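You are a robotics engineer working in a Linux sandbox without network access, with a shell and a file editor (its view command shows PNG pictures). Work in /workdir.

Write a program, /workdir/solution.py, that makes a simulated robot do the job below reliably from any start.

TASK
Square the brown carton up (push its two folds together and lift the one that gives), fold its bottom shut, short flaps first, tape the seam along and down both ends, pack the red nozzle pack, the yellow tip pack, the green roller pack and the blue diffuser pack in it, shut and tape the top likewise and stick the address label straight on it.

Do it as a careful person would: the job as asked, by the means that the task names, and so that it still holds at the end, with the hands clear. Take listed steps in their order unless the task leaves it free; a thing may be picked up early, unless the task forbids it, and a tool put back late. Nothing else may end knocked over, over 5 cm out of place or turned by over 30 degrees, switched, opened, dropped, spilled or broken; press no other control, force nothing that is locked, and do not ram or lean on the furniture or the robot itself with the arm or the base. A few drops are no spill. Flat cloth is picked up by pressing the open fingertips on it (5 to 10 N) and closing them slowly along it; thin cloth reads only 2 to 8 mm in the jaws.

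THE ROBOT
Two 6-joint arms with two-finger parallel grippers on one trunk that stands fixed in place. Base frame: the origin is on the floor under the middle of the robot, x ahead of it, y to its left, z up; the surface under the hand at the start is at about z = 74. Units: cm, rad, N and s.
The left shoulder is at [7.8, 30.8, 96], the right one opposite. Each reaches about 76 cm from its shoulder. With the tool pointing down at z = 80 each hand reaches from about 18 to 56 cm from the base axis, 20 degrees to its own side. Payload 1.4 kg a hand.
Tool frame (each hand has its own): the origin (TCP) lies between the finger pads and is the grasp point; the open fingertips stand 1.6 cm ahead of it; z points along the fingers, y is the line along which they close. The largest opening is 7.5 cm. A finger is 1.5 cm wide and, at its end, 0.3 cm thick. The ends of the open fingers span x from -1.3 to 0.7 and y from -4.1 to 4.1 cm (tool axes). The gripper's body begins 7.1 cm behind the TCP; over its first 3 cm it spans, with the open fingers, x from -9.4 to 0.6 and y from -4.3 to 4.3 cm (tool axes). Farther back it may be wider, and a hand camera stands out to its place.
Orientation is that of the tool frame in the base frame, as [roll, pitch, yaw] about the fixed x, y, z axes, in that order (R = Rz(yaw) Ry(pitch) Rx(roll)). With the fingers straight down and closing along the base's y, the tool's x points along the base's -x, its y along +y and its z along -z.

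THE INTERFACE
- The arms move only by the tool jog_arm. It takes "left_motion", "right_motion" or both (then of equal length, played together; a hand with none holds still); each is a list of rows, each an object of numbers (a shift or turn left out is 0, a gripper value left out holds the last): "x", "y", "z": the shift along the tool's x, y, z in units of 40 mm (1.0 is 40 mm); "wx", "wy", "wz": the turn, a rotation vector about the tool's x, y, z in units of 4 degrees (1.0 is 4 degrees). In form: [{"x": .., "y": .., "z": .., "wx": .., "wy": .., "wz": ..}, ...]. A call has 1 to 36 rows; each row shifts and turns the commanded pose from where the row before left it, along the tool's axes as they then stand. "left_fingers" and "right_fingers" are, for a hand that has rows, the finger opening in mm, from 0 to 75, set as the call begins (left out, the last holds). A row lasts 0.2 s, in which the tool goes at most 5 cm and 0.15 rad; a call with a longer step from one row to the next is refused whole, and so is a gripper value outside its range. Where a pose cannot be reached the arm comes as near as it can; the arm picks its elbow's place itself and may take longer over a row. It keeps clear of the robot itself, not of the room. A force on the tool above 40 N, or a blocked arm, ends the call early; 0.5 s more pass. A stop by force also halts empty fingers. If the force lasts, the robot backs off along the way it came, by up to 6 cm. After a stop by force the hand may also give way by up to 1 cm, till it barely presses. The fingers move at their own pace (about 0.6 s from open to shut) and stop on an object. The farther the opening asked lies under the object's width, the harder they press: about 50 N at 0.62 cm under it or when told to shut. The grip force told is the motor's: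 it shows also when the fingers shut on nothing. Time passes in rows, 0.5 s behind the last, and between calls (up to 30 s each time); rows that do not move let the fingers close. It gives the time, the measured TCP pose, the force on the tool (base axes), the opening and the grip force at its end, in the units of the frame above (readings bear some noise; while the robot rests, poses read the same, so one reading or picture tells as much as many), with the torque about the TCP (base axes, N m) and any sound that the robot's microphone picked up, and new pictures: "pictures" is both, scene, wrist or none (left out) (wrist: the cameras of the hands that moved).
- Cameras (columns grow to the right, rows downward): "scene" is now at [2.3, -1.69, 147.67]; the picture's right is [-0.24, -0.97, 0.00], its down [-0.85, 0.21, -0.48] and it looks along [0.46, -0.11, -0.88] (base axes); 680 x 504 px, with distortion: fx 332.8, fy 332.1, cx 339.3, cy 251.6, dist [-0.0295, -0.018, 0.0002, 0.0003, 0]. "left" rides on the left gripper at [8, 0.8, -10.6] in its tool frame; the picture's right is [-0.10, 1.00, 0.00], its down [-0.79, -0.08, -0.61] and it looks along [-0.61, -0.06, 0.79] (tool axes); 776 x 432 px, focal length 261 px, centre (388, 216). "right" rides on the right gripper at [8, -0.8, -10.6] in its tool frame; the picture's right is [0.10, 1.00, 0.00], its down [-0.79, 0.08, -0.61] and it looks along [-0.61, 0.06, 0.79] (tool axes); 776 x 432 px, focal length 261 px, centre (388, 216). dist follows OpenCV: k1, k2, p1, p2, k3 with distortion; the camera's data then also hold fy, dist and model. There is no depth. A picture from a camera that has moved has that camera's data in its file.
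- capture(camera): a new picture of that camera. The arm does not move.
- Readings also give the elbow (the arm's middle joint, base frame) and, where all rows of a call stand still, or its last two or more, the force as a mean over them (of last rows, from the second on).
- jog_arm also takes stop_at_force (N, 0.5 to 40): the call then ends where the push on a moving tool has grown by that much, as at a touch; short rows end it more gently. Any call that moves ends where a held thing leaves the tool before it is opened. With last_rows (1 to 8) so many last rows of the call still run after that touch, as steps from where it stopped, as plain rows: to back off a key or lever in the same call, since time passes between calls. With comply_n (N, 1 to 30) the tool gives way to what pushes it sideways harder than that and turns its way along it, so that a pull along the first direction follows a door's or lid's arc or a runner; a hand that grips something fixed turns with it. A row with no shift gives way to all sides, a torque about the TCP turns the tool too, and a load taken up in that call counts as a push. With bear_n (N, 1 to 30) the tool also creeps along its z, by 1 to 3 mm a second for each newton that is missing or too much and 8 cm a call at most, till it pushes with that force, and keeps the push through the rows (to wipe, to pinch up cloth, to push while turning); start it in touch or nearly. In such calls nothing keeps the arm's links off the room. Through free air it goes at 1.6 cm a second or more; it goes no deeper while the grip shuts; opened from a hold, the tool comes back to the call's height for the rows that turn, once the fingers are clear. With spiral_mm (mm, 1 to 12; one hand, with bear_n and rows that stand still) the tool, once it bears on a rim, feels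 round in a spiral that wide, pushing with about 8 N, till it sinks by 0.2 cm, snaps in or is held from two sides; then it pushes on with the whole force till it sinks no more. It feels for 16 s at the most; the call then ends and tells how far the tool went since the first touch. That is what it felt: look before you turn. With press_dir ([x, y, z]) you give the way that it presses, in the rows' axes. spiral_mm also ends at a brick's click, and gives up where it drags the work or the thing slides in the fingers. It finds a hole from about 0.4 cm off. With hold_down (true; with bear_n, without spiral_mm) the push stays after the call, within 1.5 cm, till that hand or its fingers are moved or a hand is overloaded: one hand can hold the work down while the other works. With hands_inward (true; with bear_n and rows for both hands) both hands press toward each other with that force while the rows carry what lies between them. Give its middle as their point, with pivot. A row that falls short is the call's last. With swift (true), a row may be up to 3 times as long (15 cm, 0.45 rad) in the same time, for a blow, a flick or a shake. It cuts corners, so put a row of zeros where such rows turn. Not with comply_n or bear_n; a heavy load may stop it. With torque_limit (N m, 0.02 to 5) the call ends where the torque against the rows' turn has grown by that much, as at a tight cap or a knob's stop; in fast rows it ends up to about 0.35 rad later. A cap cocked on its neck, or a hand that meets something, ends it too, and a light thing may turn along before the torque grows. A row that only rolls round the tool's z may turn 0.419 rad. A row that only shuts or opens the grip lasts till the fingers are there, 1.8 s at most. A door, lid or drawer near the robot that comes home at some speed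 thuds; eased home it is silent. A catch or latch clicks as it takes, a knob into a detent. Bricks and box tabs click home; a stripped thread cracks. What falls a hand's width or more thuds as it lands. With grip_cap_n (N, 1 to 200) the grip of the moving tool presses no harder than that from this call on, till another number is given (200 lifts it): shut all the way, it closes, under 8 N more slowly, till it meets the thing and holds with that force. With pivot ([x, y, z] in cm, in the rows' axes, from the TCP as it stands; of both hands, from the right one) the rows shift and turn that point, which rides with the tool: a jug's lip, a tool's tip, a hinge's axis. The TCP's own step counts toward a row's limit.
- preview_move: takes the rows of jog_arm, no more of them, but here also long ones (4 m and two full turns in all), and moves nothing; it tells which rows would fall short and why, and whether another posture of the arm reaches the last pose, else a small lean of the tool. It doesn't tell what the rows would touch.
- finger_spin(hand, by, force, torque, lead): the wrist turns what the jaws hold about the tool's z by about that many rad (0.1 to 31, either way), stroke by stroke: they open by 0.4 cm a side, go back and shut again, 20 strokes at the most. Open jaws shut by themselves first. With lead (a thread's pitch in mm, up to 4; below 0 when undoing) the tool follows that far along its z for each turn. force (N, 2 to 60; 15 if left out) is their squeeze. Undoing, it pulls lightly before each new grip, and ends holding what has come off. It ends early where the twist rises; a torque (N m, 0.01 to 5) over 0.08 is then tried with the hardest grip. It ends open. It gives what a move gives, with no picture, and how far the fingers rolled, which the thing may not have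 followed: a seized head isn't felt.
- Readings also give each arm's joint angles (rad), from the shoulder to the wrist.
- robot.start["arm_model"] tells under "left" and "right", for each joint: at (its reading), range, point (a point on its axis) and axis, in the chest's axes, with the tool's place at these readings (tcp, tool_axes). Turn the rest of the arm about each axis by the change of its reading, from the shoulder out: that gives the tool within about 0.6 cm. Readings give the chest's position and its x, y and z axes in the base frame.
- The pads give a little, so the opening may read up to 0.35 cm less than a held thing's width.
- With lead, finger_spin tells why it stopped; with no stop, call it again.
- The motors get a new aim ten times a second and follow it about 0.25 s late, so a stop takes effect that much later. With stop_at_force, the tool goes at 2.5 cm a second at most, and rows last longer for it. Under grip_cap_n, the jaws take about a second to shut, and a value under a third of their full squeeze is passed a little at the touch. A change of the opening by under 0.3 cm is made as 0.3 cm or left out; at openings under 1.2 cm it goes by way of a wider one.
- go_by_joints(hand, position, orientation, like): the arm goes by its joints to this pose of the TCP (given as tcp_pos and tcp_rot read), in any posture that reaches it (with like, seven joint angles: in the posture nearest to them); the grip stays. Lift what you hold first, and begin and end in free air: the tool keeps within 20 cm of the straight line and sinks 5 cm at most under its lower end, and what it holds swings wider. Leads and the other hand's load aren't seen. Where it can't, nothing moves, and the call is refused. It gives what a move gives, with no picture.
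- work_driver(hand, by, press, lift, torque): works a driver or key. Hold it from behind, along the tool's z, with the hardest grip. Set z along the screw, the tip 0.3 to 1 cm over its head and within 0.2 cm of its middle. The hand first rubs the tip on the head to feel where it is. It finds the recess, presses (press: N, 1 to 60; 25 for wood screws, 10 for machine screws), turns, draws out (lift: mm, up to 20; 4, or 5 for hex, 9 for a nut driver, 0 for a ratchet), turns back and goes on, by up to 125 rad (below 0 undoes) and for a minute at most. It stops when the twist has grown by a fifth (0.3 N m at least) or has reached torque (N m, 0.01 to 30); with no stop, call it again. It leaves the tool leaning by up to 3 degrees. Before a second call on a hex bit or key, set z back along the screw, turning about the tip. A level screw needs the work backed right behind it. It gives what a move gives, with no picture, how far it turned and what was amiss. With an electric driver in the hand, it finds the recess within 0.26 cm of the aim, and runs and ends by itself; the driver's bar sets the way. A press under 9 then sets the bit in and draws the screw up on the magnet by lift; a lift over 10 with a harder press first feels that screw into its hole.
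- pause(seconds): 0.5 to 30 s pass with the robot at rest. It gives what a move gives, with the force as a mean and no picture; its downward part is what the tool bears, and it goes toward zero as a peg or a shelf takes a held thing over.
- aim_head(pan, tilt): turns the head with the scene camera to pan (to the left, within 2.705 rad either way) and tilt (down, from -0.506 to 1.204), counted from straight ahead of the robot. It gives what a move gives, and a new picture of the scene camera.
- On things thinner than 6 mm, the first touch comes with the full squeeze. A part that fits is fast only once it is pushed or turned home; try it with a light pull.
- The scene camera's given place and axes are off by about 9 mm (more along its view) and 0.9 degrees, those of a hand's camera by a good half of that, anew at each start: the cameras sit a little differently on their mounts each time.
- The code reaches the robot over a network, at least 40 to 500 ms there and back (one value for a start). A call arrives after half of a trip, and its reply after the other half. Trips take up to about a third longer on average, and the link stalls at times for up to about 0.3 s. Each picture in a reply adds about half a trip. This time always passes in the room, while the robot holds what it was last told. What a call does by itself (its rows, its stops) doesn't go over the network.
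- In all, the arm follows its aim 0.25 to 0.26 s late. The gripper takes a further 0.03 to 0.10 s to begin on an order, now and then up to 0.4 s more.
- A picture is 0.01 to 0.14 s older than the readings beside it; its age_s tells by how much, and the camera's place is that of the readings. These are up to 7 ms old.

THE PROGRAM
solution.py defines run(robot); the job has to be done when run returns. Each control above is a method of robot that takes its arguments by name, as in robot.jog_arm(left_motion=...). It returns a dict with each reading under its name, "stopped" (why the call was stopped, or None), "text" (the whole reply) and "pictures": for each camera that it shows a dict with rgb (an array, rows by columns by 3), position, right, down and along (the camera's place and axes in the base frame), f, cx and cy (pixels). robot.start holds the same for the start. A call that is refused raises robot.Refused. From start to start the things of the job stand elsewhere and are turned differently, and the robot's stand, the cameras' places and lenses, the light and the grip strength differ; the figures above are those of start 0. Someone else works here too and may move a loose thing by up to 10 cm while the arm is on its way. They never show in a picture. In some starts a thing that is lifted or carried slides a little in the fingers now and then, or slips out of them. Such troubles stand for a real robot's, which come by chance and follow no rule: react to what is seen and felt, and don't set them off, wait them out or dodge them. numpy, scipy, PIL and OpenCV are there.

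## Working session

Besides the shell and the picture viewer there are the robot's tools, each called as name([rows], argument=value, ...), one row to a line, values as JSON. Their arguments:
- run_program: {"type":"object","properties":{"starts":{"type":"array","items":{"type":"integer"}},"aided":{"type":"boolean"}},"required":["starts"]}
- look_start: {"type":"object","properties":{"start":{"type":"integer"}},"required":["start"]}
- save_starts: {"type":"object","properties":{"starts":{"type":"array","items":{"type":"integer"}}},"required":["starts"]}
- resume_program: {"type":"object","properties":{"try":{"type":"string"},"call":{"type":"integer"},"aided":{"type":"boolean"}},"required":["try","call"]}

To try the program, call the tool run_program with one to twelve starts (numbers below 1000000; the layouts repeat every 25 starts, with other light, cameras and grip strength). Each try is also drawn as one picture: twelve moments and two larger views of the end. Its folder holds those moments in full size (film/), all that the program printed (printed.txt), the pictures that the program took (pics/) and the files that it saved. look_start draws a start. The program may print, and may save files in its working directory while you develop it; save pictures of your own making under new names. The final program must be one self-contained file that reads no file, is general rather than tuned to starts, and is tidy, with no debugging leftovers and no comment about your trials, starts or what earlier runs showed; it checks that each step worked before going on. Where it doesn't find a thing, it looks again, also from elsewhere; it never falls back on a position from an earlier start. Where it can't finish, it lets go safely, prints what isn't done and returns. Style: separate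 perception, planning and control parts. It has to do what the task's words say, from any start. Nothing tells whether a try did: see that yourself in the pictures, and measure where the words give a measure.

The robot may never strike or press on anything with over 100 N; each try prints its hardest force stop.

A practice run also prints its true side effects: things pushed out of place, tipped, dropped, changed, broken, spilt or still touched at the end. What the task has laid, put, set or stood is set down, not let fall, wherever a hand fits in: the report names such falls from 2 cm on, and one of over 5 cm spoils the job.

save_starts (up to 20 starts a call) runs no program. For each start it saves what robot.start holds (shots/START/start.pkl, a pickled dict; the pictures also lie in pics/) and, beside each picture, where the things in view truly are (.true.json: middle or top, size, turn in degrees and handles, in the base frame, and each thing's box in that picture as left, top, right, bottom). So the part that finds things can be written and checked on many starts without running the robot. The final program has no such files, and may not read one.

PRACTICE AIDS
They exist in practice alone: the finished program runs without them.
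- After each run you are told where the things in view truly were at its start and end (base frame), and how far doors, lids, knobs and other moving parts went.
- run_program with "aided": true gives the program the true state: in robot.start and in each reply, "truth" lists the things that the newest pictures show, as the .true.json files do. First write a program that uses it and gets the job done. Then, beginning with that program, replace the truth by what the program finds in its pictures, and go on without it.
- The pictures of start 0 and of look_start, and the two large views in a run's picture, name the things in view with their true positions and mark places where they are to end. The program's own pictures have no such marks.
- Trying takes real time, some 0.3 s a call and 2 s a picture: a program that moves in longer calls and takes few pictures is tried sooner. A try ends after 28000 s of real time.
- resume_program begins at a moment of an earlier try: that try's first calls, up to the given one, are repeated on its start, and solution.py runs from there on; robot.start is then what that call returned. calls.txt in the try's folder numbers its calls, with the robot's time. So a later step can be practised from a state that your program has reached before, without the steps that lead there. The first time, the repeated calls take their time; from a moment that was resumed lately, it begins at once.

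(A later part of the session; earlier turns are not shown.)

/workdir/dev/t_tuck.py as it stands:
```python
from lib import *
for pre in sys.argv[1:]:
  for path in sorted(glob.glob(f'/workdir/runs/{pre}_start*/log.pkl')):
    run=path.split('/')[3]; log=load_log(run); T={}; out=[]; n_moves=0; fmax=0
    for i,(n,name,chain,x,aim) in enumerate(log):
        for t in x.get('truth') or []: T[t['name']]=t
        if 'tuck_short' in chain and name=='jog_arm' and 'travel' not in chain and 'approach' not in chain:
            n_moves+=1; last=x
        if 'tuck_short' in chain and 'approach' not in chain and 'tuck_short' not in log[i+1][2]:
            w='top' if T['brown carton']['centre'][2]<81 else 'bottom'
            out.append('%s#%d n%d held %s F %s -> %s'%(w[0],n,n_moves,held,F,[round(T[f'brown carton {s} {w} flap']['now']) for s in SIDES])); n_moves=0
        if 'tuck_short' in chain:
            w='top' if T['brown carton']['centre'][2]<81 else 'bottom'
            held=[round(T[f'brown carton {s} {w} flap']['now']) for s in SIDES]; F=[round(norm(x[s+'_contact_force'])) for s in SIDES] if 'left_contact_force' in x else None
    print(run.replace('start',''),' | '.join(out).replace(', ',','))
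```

run_program(starts=[9,20,24,13,14,17,19,2], aided=true)

```text
start 9: the program ran to its end; ended at 2005 s after 765 calls; force stops 0; side effects: none; picture: runs/115_start9/film.png
truly, at the start (base frame, cm): brown carton middle [49.3, -23.9, 74.2], turned -88.0 degrees; red nozzle pack middle [42.9, -2.6, 75.5], turned 29.0 degrees; brown carton inside top [44.8, -24.0, 81.8], turned -88.0 degrees; yellow tip pack middle [59.0, -1.7, 75.4], turned -5.0 degrees; green roller pack middle [70.2, -3.0, 75.6], turned 174.0 degrees; blue diffuser pack middle [42.8, 22.8, 75.5], turned 62.0 degrees; address label middle [58.0, 14.9, 81.5], turned -103.0 degrees; brown carton left bottom flap middle [40.7, -20.6, 74.8], turned to 0.0 degrees (shut 90.0, open 0.0); brown carton front bottom flap middle [40.4, -24.2, 74.2], turned to 0.0 degrees (shut 90.0, open 0.0); brown carton left wall middle [49.2, -20.4, 74.8], turned to 2.0 degrees (shut 90.0, open 0.0); brown carton back bottom flap middle [40.8, -39.1, 75.1], turned to 0.0 degrees (shut 90.0, open 0.0); brown carton left top flap middle [57.7, -20.1, 74.8], turned to 0.0 degrees (shut 90.0, open 0.0); brown carton front top flap middle [58.1, -23.6, 74.2], turned to 0.0 degrees (shut 90.0, open 0.0); brown carton back wall middle [49.7, -38.9, 75.1], turned to 178.0 degrees (shut 90.0, open 0.0); brown carton back top flap middle [58.6, -38.6, 75.1], turned to 0.0 degrees (shut 90.0, open 0.0)
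truly, at the end (base frame, cm): brown carton middle [47.0, -10.1, 79.2], turned -31.0 degrees; address label middle [58.0, 14.9, 81.5], turned -103.0 degrees; brown carton back wall middle [39.3, -23.4, 79.2], turned to 91.7 degrees (shut 90.0, open 0.0); brown carton back top flap middle [41.3, -20.2, 84.3], turned to 90.3 degrees (shut 90.0, open 0.0); red tape gun middle [44.8, -71.4, 76.9], turned 5.0 degrees; brown carton left top flap middle [36.9, -12.8, 83.4], turned to 97.4 degrees (shut 90.0, open 0.0); brown carton back bottom flap middle [41.3, -20.2, 74.2], turned to 90.0 degrees (shut 90.0, open 0.0); brown carton right top flap middle [49.4, -20.7, 83.9], turned to 90.4 degrees (shut 90.0, open 0.0)
truly, parts that move: brown carton left bottom flap turns from 90 (shut) to 0 (open) degrees: 0 at the start, 0 to 161.8 on the way, 89.7 at the end; brown carton front bottom flap turns from 90 (shut) to 0 (open) degrees: 0 at the start, -1.5 to 90.7 on the way, 90 at the end; brown carton left wall turns from 90 (shut) to 0 (open) degrees: 2 at the start, 2 to 135 on the way, 88.3 at the end; brown carton back bottom flap turns from 90 (shut) to 0 (open) degrees: 0 at the start, -16.3 to 90.7 on the way, 90 at the end; brown carton left top flap turns from 90 (shut) to 0 (open) degrees: 0 at the start, 0 to 160.6 on the way, 97.4 at the end; brown carton front top flap turns from 90 (shut) to 0 (open) degrees: 0 at the start, -13.7 to 90.4 on the way, 90.3 at the end; brown carton back wall turns from 90 (shut) to 0 (open) degrees: 178 at the start, 45 to 178 on the way, 91.7 at the end; brown carton back top flap turns from 90 (shut) to 0 (open) degrees: 0 at the start, -22.3 to 90.4 on the way, 90.3 at the end
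FAILED taping its top: a hand fell short on its way | 2004 s, 763 calls, 143 pics | ['the green pack has moved @ see_pack_below < take_pack', 'a move was stopped: stopped in row 11 (left hand): the arm was blocked; the commanded pose is now the measured one @ send < <genexpr>', 'a move was stopped: stopped in row 5 (left hand): the arm was blocked; the commanded pose is now the measured one @ send < <genexpr>', 'a move was stopped: stopped in row 4 (left hand): the arm was blocked (hand on something outside); the commanded pose is now the measured one @ send < <genexpr>', 'a move was stopped: stopped in row 4 (left hand): the arm was blocked (hand on something outside); the commanded pose is now the measured one @ send < <genexpr>', 'a move was stopped: stopped in row 4 (left hand): the arm was blocked (hand on something outside); the commanded pose is now the measured one @ send < <genexpr>', 'a hand fell short on its way @ travel < tape_seam']

start 20: the program ran to its end; ended at 1509 s after 693 calls; force stops 0; side effects: none; picture: runs/115_start20/film.png
truly, at the start (base frame, cm): brown carton middle [51.5, -17.5, 74.2], turned -90.0 degrees; red nozzle pack middle [39.9, 13.5, 75.5], turned -89.0 degrees; brown carton inside top [47.0, -17.5, 81.8], turned -90.0 degrees; yellow tip pack middle [57.7, 21.5, 75.4], turned 88.0 degrees; green roller pack middle [46.9, 3.8, 75.6], turned 91.0 degrees; blue diffuser pack middle [49.9, 22.9, 75.5], turned 149.0 degrees; address label middle [69.0, 8.0, 81.5], turned -90.0 degrees; brown carton front bottom flap middle [42.6, -17.5, 74.2], turned to 0.0 degrees (shut 90.0, open 0.0); brown carton left bottom flap middle [43.0, -14.0, 74.8], turned to 0.0 degrees (shut 90.0, open 0.0);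 brown carton back bottom flap middle [42.6, -32.5, 75.1], turned to 0.0 degrees (shut 90.0, open 0.0); brown carton left wall middle [51.5, -14.0, 74.8], turned to 2.0 degrees (shut 90.0, open 0.0); brown carton back wall middle [51.5, -32.5, 75.1], turned to 178.0 degrees (shut 90.0, open 0.0); brown carton left top flap middle [60.0, -14.0, 74.8], turned to 0.0 degrees (shut 90.0, open 0.0); brown carton front top flap middle [60.4, -17.5, 74.2], turned to 0.0 degrees (shut 90.0, open 0.0); brown carton back top flap middle [60.4, -32.5, 75.1], turned to 0.0 degrees (shut 90.0, open 0.0)
truly, at the end (base frame, cm): brown carton middle [46.4, -4.5, 79.2], turned -27.0 degrees; address label middle [69.0, 8.0, 81.5], turned -90.0 degrees; red tape gun middle [45.5, -67.9, 76.9], turned 14.0 degrees; brown carton back wall middle [39.8, -18.4, 79.2], turned to 91.7 degrees (shut 90.0, open 0.0); brown carton back top flap middle [41.6, -15.0, 84.3], turned to 90.3 degrees (shut 90.0, open 0.0)
truly, parts that move: brown carton front bottom flap turns from 90 (shut) to 0 (open) degrees: 0 at the start, 0 to 90.5 on the way, 90 at the end; brown carton left bottom flap turns from 90 (shut) to 0 (open) degrees: 0 at the start, 0 to 161.2 on the way, 89.7 at the end; brown carton back bottom flap turns from 90 (shut) to 0 (open) degrees: 0 at the start, -22.6 to 90.8 on the way, 90 at the end; brown carton left wall turns from 90 (shut) to 0 (open) degrees: 2 at the start, 2 to 135 on the way, 88.3 at the end; brown carton back wall turns from 90 (shut) to 0 (open) degrees: 178 at the start, 45 to 178 on the way, 91.7 at the end; brown carton left top flap turns from 90 (shut) to 0 (open) degrees: 0 at the start, -0.5 to 158.8 on the way, 96.2 at the end; brown carton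 front top flap turns from 90 (shut) to 0 (open) degrees: 0 at the start, -13 to 90.4 on the way, 90.4 at the end; brown carton back top flap turns from 90 (shut) to 0 (open) degrees: 0 at the start, -23.2 to 90.4 on the way, 90.3 at the end
FAILED taping its top: a hand fell short on its way | 1509 s, 691 calls, 126 pics | ['a move was stopped: stopped in row 2 (left hand): the arm was blocked (hand on something outside); the commanded pose is now the measured one @ send < <genexpr>', 'a move was stopped: stopped in row 2 (left hand): the arm was blocked (hand on something outside); the commanded pose is now the measured one @ send < <genexpr>', 'a move was stopped: stopped in row 2 (left hand): the arm was blocked (hand on something outside); the commanded pose is now the measured one @ send < <genexpr>', 'a hand fell short on its way @ travel < tape_seam']

start 24: the simulator could not run this start; take another

start 13: the program ran to its end; ended at 1145 s after 481 calls; force stops 0; side effects: none; picture: runs/115_start13/film.png
truly, at the start (base frame, cm): brown carton middle [42.6, -12.8, 74.2], turned -64.0 degrees; red nozzle pack middle [50.2, 6.9, 75.5], turned 144.0 degrees; brown carton inside top [38.6, -14.8, 81.8], turned -64.0 degrees; yellow tip pack middle [37.4, 23.9, 75.4], turned 150.0 degrees; green roller pack middle [48.7, 28.1, 75.6], turned -153.0 degrees; blue diffuser pack middle [55.7, 18.9, 75.5], turned -148.0 degrees; address label middle [67.7, 6.4, 81.5], turned -106.0 degrees; brown carton left bottom flap middle [33.5, -13.4, 74.8], turned to 0.0 degrees (shut 90.0, open 0.0); brown carton front bottom flap middle [34.7, -16.7, 74.2], turned to 0.0 degrees (shut 90.0, open 0.0); brown carton left wall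 middle [41.1, -9.7, 74.8], turned to 2.0 degrees (shut 90.0, open 0.0); brown carton back bottom flap middle [41.3, -30.2, 75.1], turned to 0.0 degrees (shut 90.0, open 0.0); brown carton back wall middle [49.3, -26.3, 75.1], turned to 178.0 degrees (shut 90.0, open 0.0); brown carton left top flap middle [48.7, -5.9, 74.8], turned to 0.0 degrees (shut 90.0, open 0.0); brown carton front top flap middle [50.6, -8.9, 74.2], turned to 0.0 degrees (shut 90.0, open 0.0); brown carton back top flap middle [57.2, -22.3, 75.1], turned to 0.0 degrees (shut 90.0, open 0.0)
truly, at the end (base frame, cm): red nozzle pack middle [37.4, -14.4, 76.0], turned 88.0 degrees; yellow tip pack middle [43.6, -21.7, 76.1], turned 89.0 degrees; green roller pack middle [36.6, -21.2, 76.3], turned 179.0 degrees; blue diffuser pack middle [44.2, -14.9, 76.0], turned 88.0 degrees; address label middle [40.0, -15.2, 84.5], turned 179.0 degrees; brown carton right wall middle [39.3, -26.1, 79.2], turned to 88.3 degrees (shut 90.0, open 0.0); brown carton right top flap middle [39.4, -22.3, 83.9], turned to 90.0 degrees (shut 90.0, open 0.0); brown carton back top flap middle [35.9, -15.0, 84.3], turned to 90.1 degrees (shut 90.0, open 0.0); brown carton right bottom flap middle [39.4, -22.3, 74.5], turned to 89.7 degrees (shut 90.0, open 0.0); brown carton back wall middle [32.1, -14.8, 79.2], turned to 91.7 degrees (shut 90.0, open 0.0); brown carton front top flap middle [43.7, -14.9, 84.3], turned to 90.3 degrees (shut 90.0, open 0.0)
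truly, parts that move: brown carton left bottom flap turns from 90 (shut) to 0 (open) degrees: 0 at the start, 0 to 160.5 on the way, 89.7 at the end; brown carton front bottom flap turns from 90 (shut) to 0 (open) degrees: 0 at the start, 0 to 90.5 on the way, 90 at the end; brown carton left wall turns from 90 (shut) to 0 (open) degrees: 2 at the start, 2 to 135 on the way, 88.3 at the end; brown carton back bottom flap turns from 90 (shut) to 0 (open) degrees: 0 at the start, -14.6 to 90.8 on the way, 90 at the end; brown carton back wall turns from 90 (shut) to 0 (open) degrees: 178 at the start, 45 to 178 on the way, 91.7 at the end; brown carton left top flap turns from 90 (shut) to 0 (open) degrees: 0 at the start, 0 to 159.7 on the way, 96.9 at the end; brown carton front top flap turns from 90 (shut) to 0 (open) degrees: 0 at the start, -13.3 to 90.4 on the way, 90.3 at the end; brown carton back top flap turns from 90 (shut) to 0 (open) degrees: 0 at the start, -20.9 to 90.4 on the way, 90.1 at the end
DONE | 1144 s, 481 calls, 98 pics | []

start 14: the program ran to its end; ended at 1278 s after 519 calls; force stops 0; side effects: none; picture: runs/115_start14/film.png
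truly, at the start (base frame, cm): brown carton middle [49.0, -18.9, 74.2], turned -79.0 degrees; red nozzle pack middle [37.3, 15.5, 75.5], turned -151.0 degrees; brown carton inside top [44.6, -19.7, 81.8], turned -79.0 degrees; yellow tip pack middle [47.9, 12.0, 75.4], turned -144.0 degrees; green roller pack middle [66.7, -14.6, 75.6], turned 137.0 degrees; blue diffuser pack middle [35.2, -1.5, 75.5], turned -59.0 degrees; address label middle [65.6, 6.8, 81.5], turned -77.0 degrees; brown carton left bottom flap middle [40.0, -17.0, 74.8], turned to 0.0 degrees (shut 90.0, open 0.0); brown carton front bottom flap middle [40.2, -20.5, 74.2], turned to 0.0 degrees (shut 90.0, open 0.0); brown carton left wall middle [48.3, -15.4, 74.8], turned to 2.0 degrees (shut 90.0, open 0.0); brown carton back bottom flap middle [43.0, -35.2, 75.1], turned to 0.0 degrees (shut 90.0, open 0.0); brown carton back wall middle [51.7, -33.6, 75.1], turned to 178.0 degrees (shut 90.0, open 0.0); brown carton left top flap middle [56.7, -13.9, 74.8], turned to 0.0 degrees (shut 90.0, open 0.0); brown carton front top flap middle [57.7, -17.3, 74.2], turned to 0.0 degrees (shut 90.0, open 0.0); brown carton back top flap middle [60.4, -32.0, 75.1], turned to 0.0 degrees (shut 90.0, open 0.0)
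truly, at the end (base frame, cm): brown carton middle [47.6, -22.0, 79.2], turned -75.0 degrees; red nozzle pack middle [37.4, -24.6, 76.2], turned 107.0 degrees; yellow tip pack middle [46.1, -30.2, 76.1], turned 108.0 degrees; green roller pack middle [39.1, -31.4, 76.3], turned 105.0 degrees; blue diffuser pack middle [44.4, -22.7, 76.0], turned 107.0 degrees; address label middle [40.0, -24.2, 84.5], turned -164.0 degrees; brown carton right top flap middle [42.0, -31.3, 83.9], turned to 90.0 degrees (shut 90.0, open 0.0); brown carton back top flap middle [36.5, -25.4, 84.3], turned to 90.1 degrees (shut 90.0, open 0.0); brown carton back wall middle [32.9, -26.3, 79.2], turned to 91.6 degrees (shut 90.0, open 0.0); brown carton right wall middle [43.1, -35.0, 79.2], turned to 88.4 degrees (shut 90.0, open 0.0); brown carton right bottom flap middle [42.0, -31.3, 74.5], turned to 89.7 degrees (shut 90.0, open 0.0); brown carton front top flap middle [43.9, -23.0, 84.3], turned to 90.3 degrees (shut 90.0, open 0.0); brown carton left top flap middle [38.4, -17.0, 83.5], turned to 96.7 degrees (shut 90.0, open 0.0); red tape gun middle [50.7, -59.9, 76.9], turned -12.0 degrees; brown carton left wall middle [37.3, -13.4, 79.2], turned to 88.4 degrees (shut 90.0, open 0.0)
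truly, parts that move: brown carton left bottom flap turns from 90 (shut) to 0 (open) degrees: 0 at the start, 0 to 161.1 on the way, 89.7 at the end; brown carton front bottom flap turns from 90 (shut) to 0 (open) degrees: 0 at the start, -2.4 to 90.6 on the way, 90 at the end; brown carton left wall turns from 90 (shut) to 0 (open) degrees: 2 at the start, 2 to 135 on the way, 88.4 at the end; brown carton back bottom flap turns from 90 (shut) to 0 (open) degrees: 0 at the start, -16.2 to 90.6 on the way, 90 at the end; brown carton back wall turns from 90 (shut) to 0 (open) degrees: 178 at the start, 45 to 178 on the way, 91.6 at the end; brown carton left top flap turns from 90 (shut) to 0 (open) degrees: 0 at the start, -0.2 to 159.4 on the way, 96.7 at the end; brown carton front top flap turns from 90 (shut) to 0 (open) degrees: 0 at the start, -13.2 to 90.4 on the way, 90.3 at the end; brown carton back top flap turns from 90 (shut) to 0 (open) degrees: 0 at the start, -23.5 to 90.4 on the way, 90.1 at the end
DONE | 1278 s, 519 calls, 104 pics | []

start 17: the program ran to its end; ended at 1337 s after 553 calls; force stops 1, the hardest at 40 N; side effects: none; picture: runs/115_start17/film.png
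truly, at the start (base frame, cm): brown carton middle [51.5, -17.5, 74.2], turned -90.0 degrees; red nozzle pack middle [42.6, 23.9, 75.5], turned 118.0 degrees; brown carton inside top [47.0, -17.5, 81.8], turned -90.0 degrees; yellow tip pack middle [62.0, 0.1, 75.4], turned 83.0 degrees; green roller pack middle [53.8, 16.9, 75.6], turned -129.0 degrees; blue diffuser pack middle [68.7, -9.2, 75.5], turned 124.0 degrees; address label middle [69.0, 8.0, 81.5], turned -90.0 degrees; brown carton left bottom flap middle [43.0, -14.0, 74.8], turned to 0.0 degrees (shut 90.0, open 0.0); brown carton front bottom flap middle [42.6, -17.5, 74.2], turned to 0.0 degrees (shut 90.0, open 0.0); brown carton left wall middle [51.5, -14.0, 74.8], turned to 2.0 degrees (shut 90.0, open 0.0); brown carton back bottom flap middle [42.6, -32.5, 75.1], turned to 0.0 degrees (shut 90.0, open 0.0); brown carton back wall middle [51.5, -32.5, 75.1], turned to 178.0 degrees (shut 90.0, open 0.0); brown carton left top flap middle [60.0, -14.0, 74.8], turned to 0.0 degrees (shut 90.0, open 0.0); brown carton front top flap middle [60.4, -17.5, 74.2], turned to 0.0 degrees (shut 90.0, open 0.0); brown carton back top flap middle [60.4, -32.5, 75.1], turned to 0.0 degrees (shut 90.0, open 0.0)
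truly, at the end (base frame, cm): brown carton middle [50.7, -18.7, 79.2], turned -94.0 degrees; red nozzle pack middle [40.1, -17.6, 76.0], turned 88.0 degrees; yellow tip pack middle [46.5, -25.9, 76.1], turned 87.0 degrees; green roller pack middle [40.0, -25.3, 76.3], turned 177.0 degrees; blue diffuser pack middle [47.4, -18.5, 76.0], turned 86.0 degrees; address label middle [43.2, -18.7, 84.5], turned 177.0 degrees; brown carton right wall middle [42.2, -29.4, 79.2], turned to 88.3 degrees (shut 90.0, open 0.0); brown carton right top flap middle [42.4, -25.6, 83.9], turned to 90.2 degrees (shut 90.0, open 0.0); brown carton back top flap middle [39.2, -18.2, 84.3], turned to 90.2 degrees (shut 90.0, open 0.0); brown carton back wall middle [35.4, -17.9, 79.2], turned to 91.7 degrees (shut 90.0, open 0.0); brown carton right bottom flap middle [42.4, -25.6, 74.5], turned to 89.7 degrees (shut 90.0, open 0.0); red tape gun middle [53.3, -58.4, 76.9], turned 8.0 degrees; brown carton front top flap middle [46.9, -18.4, 84.3], turned to 90.3 degrees (shut 90.0, open 0.0)
truly, parts that move: brown carton left bottom flap turns from 90 (shut) to 0 (open) degrees: 0 at the start, 0 to 162.2 on the way, 89.7 at the end; brown carton front bottom flap turns from 90 (shut) to 0 (open) degrees: 0 at the start, -1.6 to 90.5 on the way, 90 at the end; brown carton left wall turns from 90 (shut) to 0 (open) degrees: 2 at the start, 2 to 135 on the way, 88.3 at the end; brown carton back bottom flap turns from 90 (shut) to 0 (open) degrees: 0 at the start, -16.6 to 90.7 on the way, 90 at the end; brown carton back wall turns from 90 (shut) to 0 (open) degrees: 178 at the start, 45 to 178 on the way, 91.7 at the end; brown carton left top flap turns from 90 (shut) to 0 (open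) degrees: 0 at the start, 0 to 161.1 on the way, 97.8 at the end; brown carton front top flap turns from 90 (shut) to 0 (open) degrees: 0 at the start, -13.8 to 90.4 on the way, 90.3 at the end; brown carton back top flap turns from 90 (shut) to 0 (open) degrees: 0 at the start, -21.5 to 90.4 on the way, 90.2 at the end
DONE | 1337 s, 553 calls, 119 pics | ['the blue pack has moved @ see_pack_below < take_pack', 'a move was stopped: stopped in row 6 (right hand): the force on the tool passed its limit at 40 N (the readings are from after the stop); the commanded pose is now the measured one @ send < <genexpr>', 'the blue pack has moved @ see_pack_below < take_pack', 'the green pack has moved @ see_pack_below < take_pack']

start 19: the program ran to its end; ended at 1240 s after 523 calls; force stops 0; side effects: none; picture: runs/115_start19/film.png
truly, at the start (base frame, cm): brown carton middle [43.6, -10.1, 74.2], turned -88.0 degrees; red nozzle pack middle [45.2, 6.9, 75.5], turned -94.0 degrees; brown carton inside top [39.1, -10.3, 81.8], turned -88.0 degrees; yellow tip pack middle [47.6, 27.0, 75.4], turned 78.0 degrees; green roller pack middle [44.8, 17.9, 75.6], turned -47.0 degrees; blue diffuser pack middle [66.9, -4.1, 75.5], turned -14.0 degrees; address label middle [63.7, 25.1, 81.5], turned -81.0 degrees; brown carton front bottom flap middle [34.7, -10.5, 74.2], turned to 0.0 degrees (shut 90.0, open 0.0); brown carton left bottom flap middle [35.0, -7.0, 74.8], turned to 0.0 degrees (shut 90.0, open 0.0); brown carton back bottom flap middle [35.3, -25.5, 75.1], turned to 0.0 degrees (shut 90.0, open 0.0); brown carton left wall middle [43.4, -6.6, 74.8], turned to 2.0 degrees (shut 90.0, open 0.0); brown carton back wall middle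 [44.2, -25.1, 75.1], turned to 178.0 degrees (shut 90.0, open 0.0); brown carton left top flap middle [51.9, -6.3, 74.8], turned to 0.0 degrees (shut 90.0, open 0.0); brown carton front top flap middle [52.5, -9.8, 74.2], turned to 0.0 degrees (shut 90.0, open 0.0); brown carton back top flap middle [53.1, -24.8, 75.1], turned to 0.0 degrees (shut 90.0, open 0.0)
truly, at the end (base frame, cm): red nozzle pack middle [40.4, -12.3, 76.2], turned -90.0 degrees; yellow tip pack middle [47.1, -20.1, 76.1], turned -90.0 degrees; green roller pack middle [40.0, -19.5, 76.3], turned -1.0 degrees; blue diffuser pack middle [47.1, -12.3, 76.0], turned 90.0 degrees; address label middle [43.3, -12.7, 84.5], turned 179.0 degrees; brown carton right wall middle [42.8, -23.6, 79.2], turned to 88.3 degrees (shut 90.0, open 0.0); brown carton right top flap middle [42.8, -19.8, 83.9], turned to 89.9 degrees (shut 90.0, open 0.0); brown carton back top flap middle [39.1, -12.5, 84.3], turned to 90.1 degrees (shut 90.0, open 0.0); brown carton right bottom flap middle [42.8, -19.8, 74.5], turned to 89.7 degrees (shut 90.0, open 0.0); brown carton back wall middle [35.3, -12.5, 79.2], turned to 91.7 degrees (shut 90.0, open 0.0)
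truly, parts that move: brown carton front bottom flap turns from 90 (shut) to 0 (open) degrees: 0 at the start, 0 to 90.5 on the way, 90 at the end; brown carton left bottom flap turns from 90 (shut) to 0 (open) degrees: 0 at the start, 0 to 162 on the way, 89.7 at the end; brown carton back bottom flap turns from 90 (shut) to 0 (open) degrees: 0 at the start, -15.9 to 90.8 on the way, 90 at the end; brown carton left wall turns from 90 (shut) to 0 (open) degrees: 2 at the start, 2 to 135 on the way, 88.3 at the end; brown carton back wall turns from 90 (shut) to 0 (open) degrees: 178 at the start, 45 to 178 on the way, 91.7 at the end; brown carton left top flap turns from 90 (shut) to 0 (open) degrees: 0 at the start, 0 to 159.1 on the way, 96.6 at the end; brown carton front top flap turns from 90 (shut) to 0 (open) degrees: 0 at the start, -13.3 to 90.4 on the way, 90.2 at the end; brown carton back top flap turns from 90 (shut) to 0 (open) degrees: 0 at the start, -22.4 to 90.4 on the way, 90.1 at the end
DONE | 1239 s, 523 calls, 103 pics | []

start 2: the program ran to its end; ended at 1221 s after 522 calls; force stops 0; side effects: none; picture: runs/115_start2/film.png
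truly, at the start (base frame, cm): brown carton middle [45.6, -16.2, 74.2], turned -69.0 degrees; red nozzle pack middle [37.4, 7.6, 75.5], turned -107.0 degrees; brown carton inside top [41.5, -17.8, 81.8], turned -69.0 degrees; yellow tip pack middle [46.6, 3.6, 75.4], turned 39.0 degrees; green roller pack middle [45.5, 16.4, 75.6], turned -167.0 degrees; blue diffuser pack middle [56.9, 10.3, 75.5], turned -8.0 degrees; address label middle [67.9, 3.1, 81.5], turned -77.0 degrees; brown carton left bottom flap middle [36.4, -16.0, 74.8], turned to 0.0 degrees (shut 90.0, open 0.0); brown carton front bottom flap middle [37.4, -19.4, 74.2], turned to 0.0 degrees (shut 90.0, open 0.0); brown carton left wall middle [44.3, -12.9, 74.8], turned to 2.0 degrees (shut 90.0, open 0.0); brown carton back bottom flap middle [42.8, -33.4, 75.1], turned to 0.0 degrees (shut 90.0, open 0.0); brown carton back wall middle [51.1, -30.1, 75.1], turned to 178.0 degrees (shut 90.0, open 0.0); brown carton left top flap middle [52.3, -9.8, 74.8], turned to 0.0 degrees (shut 90.0, open 0.0); brown carton front top flap middle [53.9, -13.0, 74.2], turned to 0.0 degrees (shut 90.0, open 0.0); brown carton back top flap middle [59.4, -26.9, 75.1], turned to 0.0 degrees (shut 90.0, open 0.0)
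truly, at the end (base frame, cm): brown carton middle [49.6, -19.7, 79.2], turned -61.0 degrees; red nozzle pack middle [40.2, -24.5, 76.0], turned -59.0 degrees; yellow tip pack middle [50.2, -27.9, 76.1], turned 123.0 degrees; green roller pack middle [43.8, -31.4, 76.3], turned 119.0 degrees; blue diffuser pack middle [46.7, -21.3, 76.0], turned -59.0 degrees; address label middle [43.4, -23.7, 84.5], turned -150.0 degrees; brown carton back wall middle [36.4, -27.5, 79.2], turned to 91.7 degrees (shut 90.0, open 0.0); brown carton back top flap middle [39.7, -25.7, 84.3], turned to 90.2 degrees (shut 90.0, open 0.0); brown carton right top flap middle [46.5, -30.1, 83.9], turned to 90.0 degrees (shut 90.0, open 0.0); brown carton right wall middle [48.4, -33.4, 79.2], turned to 88.3 degrees (shut 90.0, open 0.0); brown carton back bottom flap middle [39.7, -25.7, 74.2], turned to 90.0 degrees (shut 90.0, open 0.0); brown carton right bottom flap middle [46.5, -30.1, 74.5], turned to 89.7 degrees (shut 90.0, open 0.0); brown carton left top flap middle [39.5, -17.1, 83.4], turned to 97.5 degrees (shut 90.0, open 0.0); brown carton front top flap middle [46.2, -21.5, 84.3], turned to 90.3 degrees (shut 90.0, open 0.0); brown carton left wall middle [37.5, -13.8, 79.2], turned to 88.3 degrees (shut 90.0, open 0.0)
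truly, parts that move: brown carton left bottom flap turns from 90 (shut) to 0 (open) degrees: 0 at the start, 0 to 162.1 on the way, 89.7 at the end; brown carton front bottom flap turns from 90 (shut) to 0 (open) degrees: 0 at the start, -1.3 to 90.5 on the way, 90 at the end; brown carton left wall turns from 90 (shut) to 0 (open) degrees: 2 at the start, 2 to 135 on the way, 88.3 at the end; brown carton back bottom flap turns from 90 (shut) to 0 (open) degrees: 0 at the start, -15.8 to 90.7 on the way, 90 at the end; brown carton back wall turns from 90 (shut) to 0 (open) degrees: 178 at the start, 45 to 178 on the way, 91.7 at the end; brown carton left top flap turns from 90 (shut) to 0 (open) degrees: 0 at the start, 0 to 160.6 on the way, 97.5 at the end; brown carton front top flap turns from 90 (shut) to 0 (open) degrees: 0 at the start, -13.3 to 90.4 on the way, 90.3 at the end; brown carton back top flap turns from 90 (shut) to 0 (open) degrees: 0 at the start, -19.5 to 90.4 on the way, 90.2 at the end
DONE | 1221 s, 522 calls, 101 pics | []
```

```bash
cd /workdir; ls -la --time-style=full-iso runs/115_start*/trace.txt runs/115_start*/film.png | awk '{print $7,$9}' | cut -c1-8,19-; ls runs/115_start24; grep -h "ARM\|calibrate_arm" runs/115_start*/trace.txt | sed -E 's/calibrate_arm.*\]/cal/; s/ +/ /g' | cut -c1-110; grep -h "flap_lightness" runs/115_start*/trace.txt | awk '{printf "%.2f ", $2}'; echo; cd dev; python3 t_err.py 115 | sed 's/  */ /g'; python3 t_tuck.py 115
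```

```text
00:00:00 runs/115_start13/film.png
06:26:56 runs/115_start13/trace.txt
00:00:00 runs/115_start14/film.png
06:30:50 runs/115_start14/trace.txt
00:00:00 runs/115_start17/film.png
06:30:43 runs/115_start17/trace.txt
00:00:00 runs/115_start19/film.png
06:28:32 runs/115_start19/trace.txt
00:00:00 runs/115_start2/film.png
06:28:18 runs/115_start2/trace.txt
00:00:00 runs/115_start20/film.png
06:35:28 runs/115_start20/trace.txt
07:02:27 runs/115_start24/trace.txt
00:00:00 runs/115_start9/film.png
06:43:44 runs/115_start9/trace.txt
pics
printed.txt
solution.py
states.pkl
trace.txt
 cal misfit 0.17 seen 0.52
 cal misfit 0.05 seen 0.49
 ARM left [ 0.5 0.3 0.6 -0.1 3.3 2.8] [ 0. -0.3 0.5] [0.1 0.1 0.2] [-0.1 -0. -0.1]
 ARM right [-0.2 0. 0.2 2.7 -0.3 -4.5] [ 1.3 0.4 -0.4] [-0. 0.1 0.7] [-0.2 0.1 0. ]
 cal misfit 0.15 seen 0.57
 cal misfit 0.08 seen 0.52
 ARM left [-0.1 0.4 0.1 2.2 1.2 -1.3] [ 0.9 -0.3 -0.1] [0.1 0.3 1. ] [-0.2 -0. -0. ]
 ARM right [-0.2 -0.1 0.1 2.4 -1.9 3.4] [ 1.1 -0.6 -0.1] [-0.1 0.3 -0.2] [-0.3 -0.3 -0.1]
 cal misfit 0.15 seen 0.52
 cal misfit 0.17 seen 0.46
 ARM left [-0.2 0.3 0. 3.6 -0. -3.2] [ 1.6 0. -0.2] [-0. 0.1 0.3] [-0. -0.1 0. ]
 ARM right [-0.2 0.1 -0.1 5.8 0.8 -2.8] [ 2.5 0.5 -0.4] [-0.4 -0.3 0.6] [ 0.4 -0.3 -0.1]
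 cal misfit 0.16 seen 0.50
 cal misfit 0.06 seen 0.47
 ARM left [ 0.4 0.2 -0.3 -1.5 1.4 0.6] [-0.9 -0.1 0. ] [-0.2 0.7 1. ] [-0.7 -0.2 -0. ]
 ARM right [-0. 0.2 0.3 -2.4 -3. -2.4] [-0.9 -0.8 0.3] [-0.1 -0. -0.2] [-0. -0.1 -0.1]
 cal misfit 0.14 seen 0.56
 cal misfit 0.05 seen 0.49
 ARM left [-0.6 0.4 0. 3.9 -2.2 1.7] [ 1.7 0.5 -0.4] [-0. -0.1 0.6] [0. 0. 0.]
 ARM right [ 0.4 0.2 -0.1 -1. 4.4 3.9] [-0.3 1. 0.1] [ 0.2 -0.1 -0.1] [0.2 0. 0. ]
 cal misfit 0.17 seen 0.52
 cal misfit 0.09 seen 0.49
 ARM left [-0.6 0.1 -0.3 -5. -0.4 -1.3] [-2.1 -0. 0.1] [-0.2 0.1 -0. ] [-0.1 -0.2 0. ]
 ARM right [0.1 0.1 0.2 0.5 1. 1.8] [0.6 0.3 0.2] [-0.1 0.2 0.6] [-0.4 -0. 0.1]
 cal misfit 0.15 seen 0.53
 cal misfit 0.06 seen 0.48
 ARM left [-0.1 0.1 0.3 -5.2 -0.7 0.4] [-2. 0.4 0.4] [-0.1 0.1 0.1] [ 0.2 -0.3 -0.1]
 ARM right [-0.4 -0.2 0.6 0.2 -0.1 -0.7] [ 0.7 0.1 -0.1] [ 0.1 -0. 0.1] [0.2 0.2 0.1]
 cal misfit 0.15 seen 0.55
 cal misfit 0.13 seen 0.47
 ARM left [ 0.1 0.2 -0.1 -4. 0.5 1.9] [-1.7 0.2 0.1] [0.2 0. 0.1] [0.1 0.1 0. ]
 ARM right [-0.2 -0.1 0.2 -1.6 -1.5 3.4] [-0.3 -0.6 0.2] [ 0.1 -0.2 0.7] [ 0.1 -0.1 -0. ]
-0.14 -0.11 -0.15 -0.12 -0.12 -0.09 -0.13 -0.12 -0.12 -0.08 -0.15 -0.11 -0.13 -0.09 -0.12 -0.11 -0.11 -0.07 -0.11 -0.10 -0.10 -0.08 -0.10 -0.10 -0.14 -0.09 -0.17 -0.11 -0.11 -0.09 -0.12 -0.11 
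115_13 floor -0.1/-0.3 | strad 0.1 0.1 | gap 0.2 0.1 | pick l-0.0,0.9 l0.3,0.9 l-0.1,1.1 l-0.1,0.8 l0.2,1.0
115_14 floor -0.4/0.1 | strad -0.0 0.0 | gap 0.4 0.2 | pick l0.0,1.0 l0.3,0.9 l0.1,1.3 r-0.1,0.8 l0.0,1.0 l0.4,0.7 l0.1,0.6
115_17 floor -0.4/-0.1 | strad -0.2 -0.1 | gap 0.8 0.5 | pick r0.9,1.1 l0.2,1.0 r1.0,1.3 l0.2,0.8 l0.4,0.9 l0.1,1.2 l0.5,0.6
115_19 floor -0.1/-0.1 | strad -0.1 0.0 | gap 0.3 0.3 | pick l0.2,0.7 l-0.2,0.9 r0.4,1.2 l0.0,0.9 l-0.1,1.1 l-0.3,0.9 l-0.3,0.8
115_2 floor -0.4/0.0 | strad -0.1 -0.2 | gap 0.4 0.4 | pick l0.1,1.0 l-0.0,1.1 l-0.1,1.2 l0.1,0.8 l0.3,1.0 l0.1,0.8 l-0.1,1.0
115_20 floor -0.2/-0.0 | strad 0.2 0.2 0.3 | gap 0.5 0.4 -5.3 | pick l0.2,0.9 l0.2,0.7 l0.4,1.2 l0.8,1.3 l0.0,1.0 l0.1,1.0 l0.4,0.8
115_9 floor -0.1/0.1 | strad -0.0 0.1 0.1 | gap 0.2 0.1 -5.3 | pick l0.2,0.6 l0.2,1.0 r0.2,0.6 l-0.1,0.7 l0.2,0.6 l0.3,0.8 l0.1,0.9
115_13 b#101 n9 held [160,160] F [4,4] -> [98,98] | t#315 n9 held [160,141] F [4,6] -> [97,86]
115_14 b#129 n9 held [161,160] F [4,5] -> [98,98] | t#353 n9 held [159,141] F [5,8] -> [97,86]
115_17 b#161 n8 held [162,161] F [2,5] -> [99,98] | t#388 n8 held [161,141] F [3,8] -> [98,86]
115_19 b#131 n8 held [162,160] F [5,4] -> [99,98] | t#364 n9 held [159,141] F [4,6] -> [97,86]
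115_2 b#132 n8 held [162,160] F [3,4] -> [99,98] | t#358 n8 held [161,141] F [4,7] -> [98,86]
115_20 b#131 n9 held [161,160] F [4,5] -> [98,97] | t#349 n9 held [159,141] F [6,8] -> [97,86]
115_9 b#158 n8 held [162,160] F [2,4] -> [99,98] | t#399 n9 held [161,141] F [4,6] -> [98,86]
```

```bash
cd /workdir; grep -n "STOPPED\|SHORT\|STEP 1[1-4]" runs/115_start{9,20,17}/trace.txt | sed 's/runs\/115_start//; s/\/trace.txt//; s/; the commanded.*//' | cut -c1-200
```

```text
9:147:#106 294 move<drag<make_room<square_up L[43.1 -12.4 76.3] F[1 0 1] g0.0 R[41.1 -37.8 76.8] F[0 0 0] g0.0 STOPPED stopped in row 11 (left hand): the arm was blocked
9:494:=== STEP 11 folding its top shut at call 379
9:545:#420 1176 move<fold_flap<fold_long_flaps<fold L[44.6 -12.3 87.1] F[0 1 1] g0.0 R[37.3 -24.1 82.9] F[0 0 1] g7.4 STOPPED stopped in row 5 (left hand): the arm was blocked
9:590:=== STEP 12 taping its top at call 456
9:651:#508 1388 move<tape_seam<tape L[46.5 -17. 86.2] F[1 -1 0] g0.0 STOPPED stopped in row 4 (left hand): the arm was blocked (hand on something outside)
9:728:#573 1548 move<tape_seam<tape L[46.6 -17.1 86.1] F[2 -2 0] g0.0 STOPPED stopped in row 4 (left hand): the arm was blocked (hand on something outside)
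9:858:#688 1812 move<tape_seam<tape L[47.1 -17.6 86.3] F[1 -1 0] g0.0 STOPPED stopped in row 4 (left hand): the arm was blocked (hand on something outside)
9:908:#729 1925 move<go<tape_first_end<tape R[45.6 -15.9 104.2] F[5 -5 6] g2.2 SHORT | gun=[46.1 -17.5 99.3],121,t92
9:910:#731 1929 move<go<tape_first_end<tape R[45.7 -15.9 104.1] F[2 -5 8] g2.2 SHORT | gun=[46.3 -17.3 99.3],105,t95
9:912:#733 1933 move<go<tape_first_end<tape R[45.7 -16. 104.1] F[5 -2 6] g2.2 SHORT
9:918:#739 1944 move<go<tape_seam<tape R[44.7 -16.5 104.4] F[0 -6 6] g2.2 SHORT | gun=[45.3 -18.2 99.6],89,t93
9:920:#741 1947 move<go<roll<tape_seam R[44.8 -16.4 104.3] F[2 -6 3] g2.2 SHORT | gun=[45.2 -18.2 99.6],92,t93
9:922:#743 1951 move<go<roll<tape_seam R[44.7 -16.2 104.5] F[5 -7 4] g2.2 SHORT | gun=[45.2 -18.1 99.7],64,t92
9:924:#745 1955 move<go<roll<tape_seam R[44.8 -16.3 104.6] F[8 -14 4] g2.2 SHORT HEARD rip | gun=[45.2 -18.6 99.9],14,t92
9:926:#747 1959 move<go<roll<tape_seam R[45. -17.1 105. ] F[10 -19 4] g2.2 SHORT | gun=[45.4 -20. 100.5],-36,t93
9:928:#749 1963 move<lift_left_hand<tape_seam<tape L[38.4 -13.4 86.1] F[-2 2 4] g4.0 SHORT
9:930:#750 1964 move<travel<tape_seam<tape L[38.4 -13.4 86.1] F[-2 3 4] g4.0 SHORT
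20:417:=== STEP 11 folding its top shut at call 330
20:489:=== STEP 12 taping its top at call 388
20:552:#442 1021 move<tape_seam<tape L[48.1 -12.2 86.3] F[3 -2 0] g0.0 STOPPED stopped in row 2 (left hand): the arm was blocked (hand on something outside)
20:631:#509 1152 move<tape_seam<tape L[48.2 -12.5 86.4] F[5 -3 0] g0.0 STOPPED stopped in row 2 (left hand): the arm was blocked (hand on something outside)
20:726:#591 1308 move<tape_seam<tape L[48.2 -12.5 86.3] F[4 -3 -1] g0.0 STOPPED stopped in row 2 (left hand): the arm was blocked (hand on something outside)
20:821:#675 1472 move<go<roll<tape_seam R[45.3 -10. 104.7] F[20 -16 -3] g2.2 SHORT
20:823:#677 1474 move<lift_left_hand<tape_seam<tape L[38.7 -8.8 86.2] F[-2 2 5] g3.9 SHORT
20:825:#678 1475 move<travel<tape_seam<tape L[38.7 -8.8 86.2] F[-1 0 6] g3.9 SHORT
17:104:#73 169 move<take_pack<clear_away<make_room R[70.9 -9.3 78.9] F[-4 -2 -2] g7.5 STOPPED stopped in row 6 (right hand): the force on the tool passed its limit at 40 N (the readings are from after
17:493:=== STEP 11 folding its top shut at call 370
17:573:=== STEP 12 taping its top at call 434
17:663:=== STEP 13 putting the tape gun back at call 511
17:677:=== STEP 14 sticking the label on at call 522
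```

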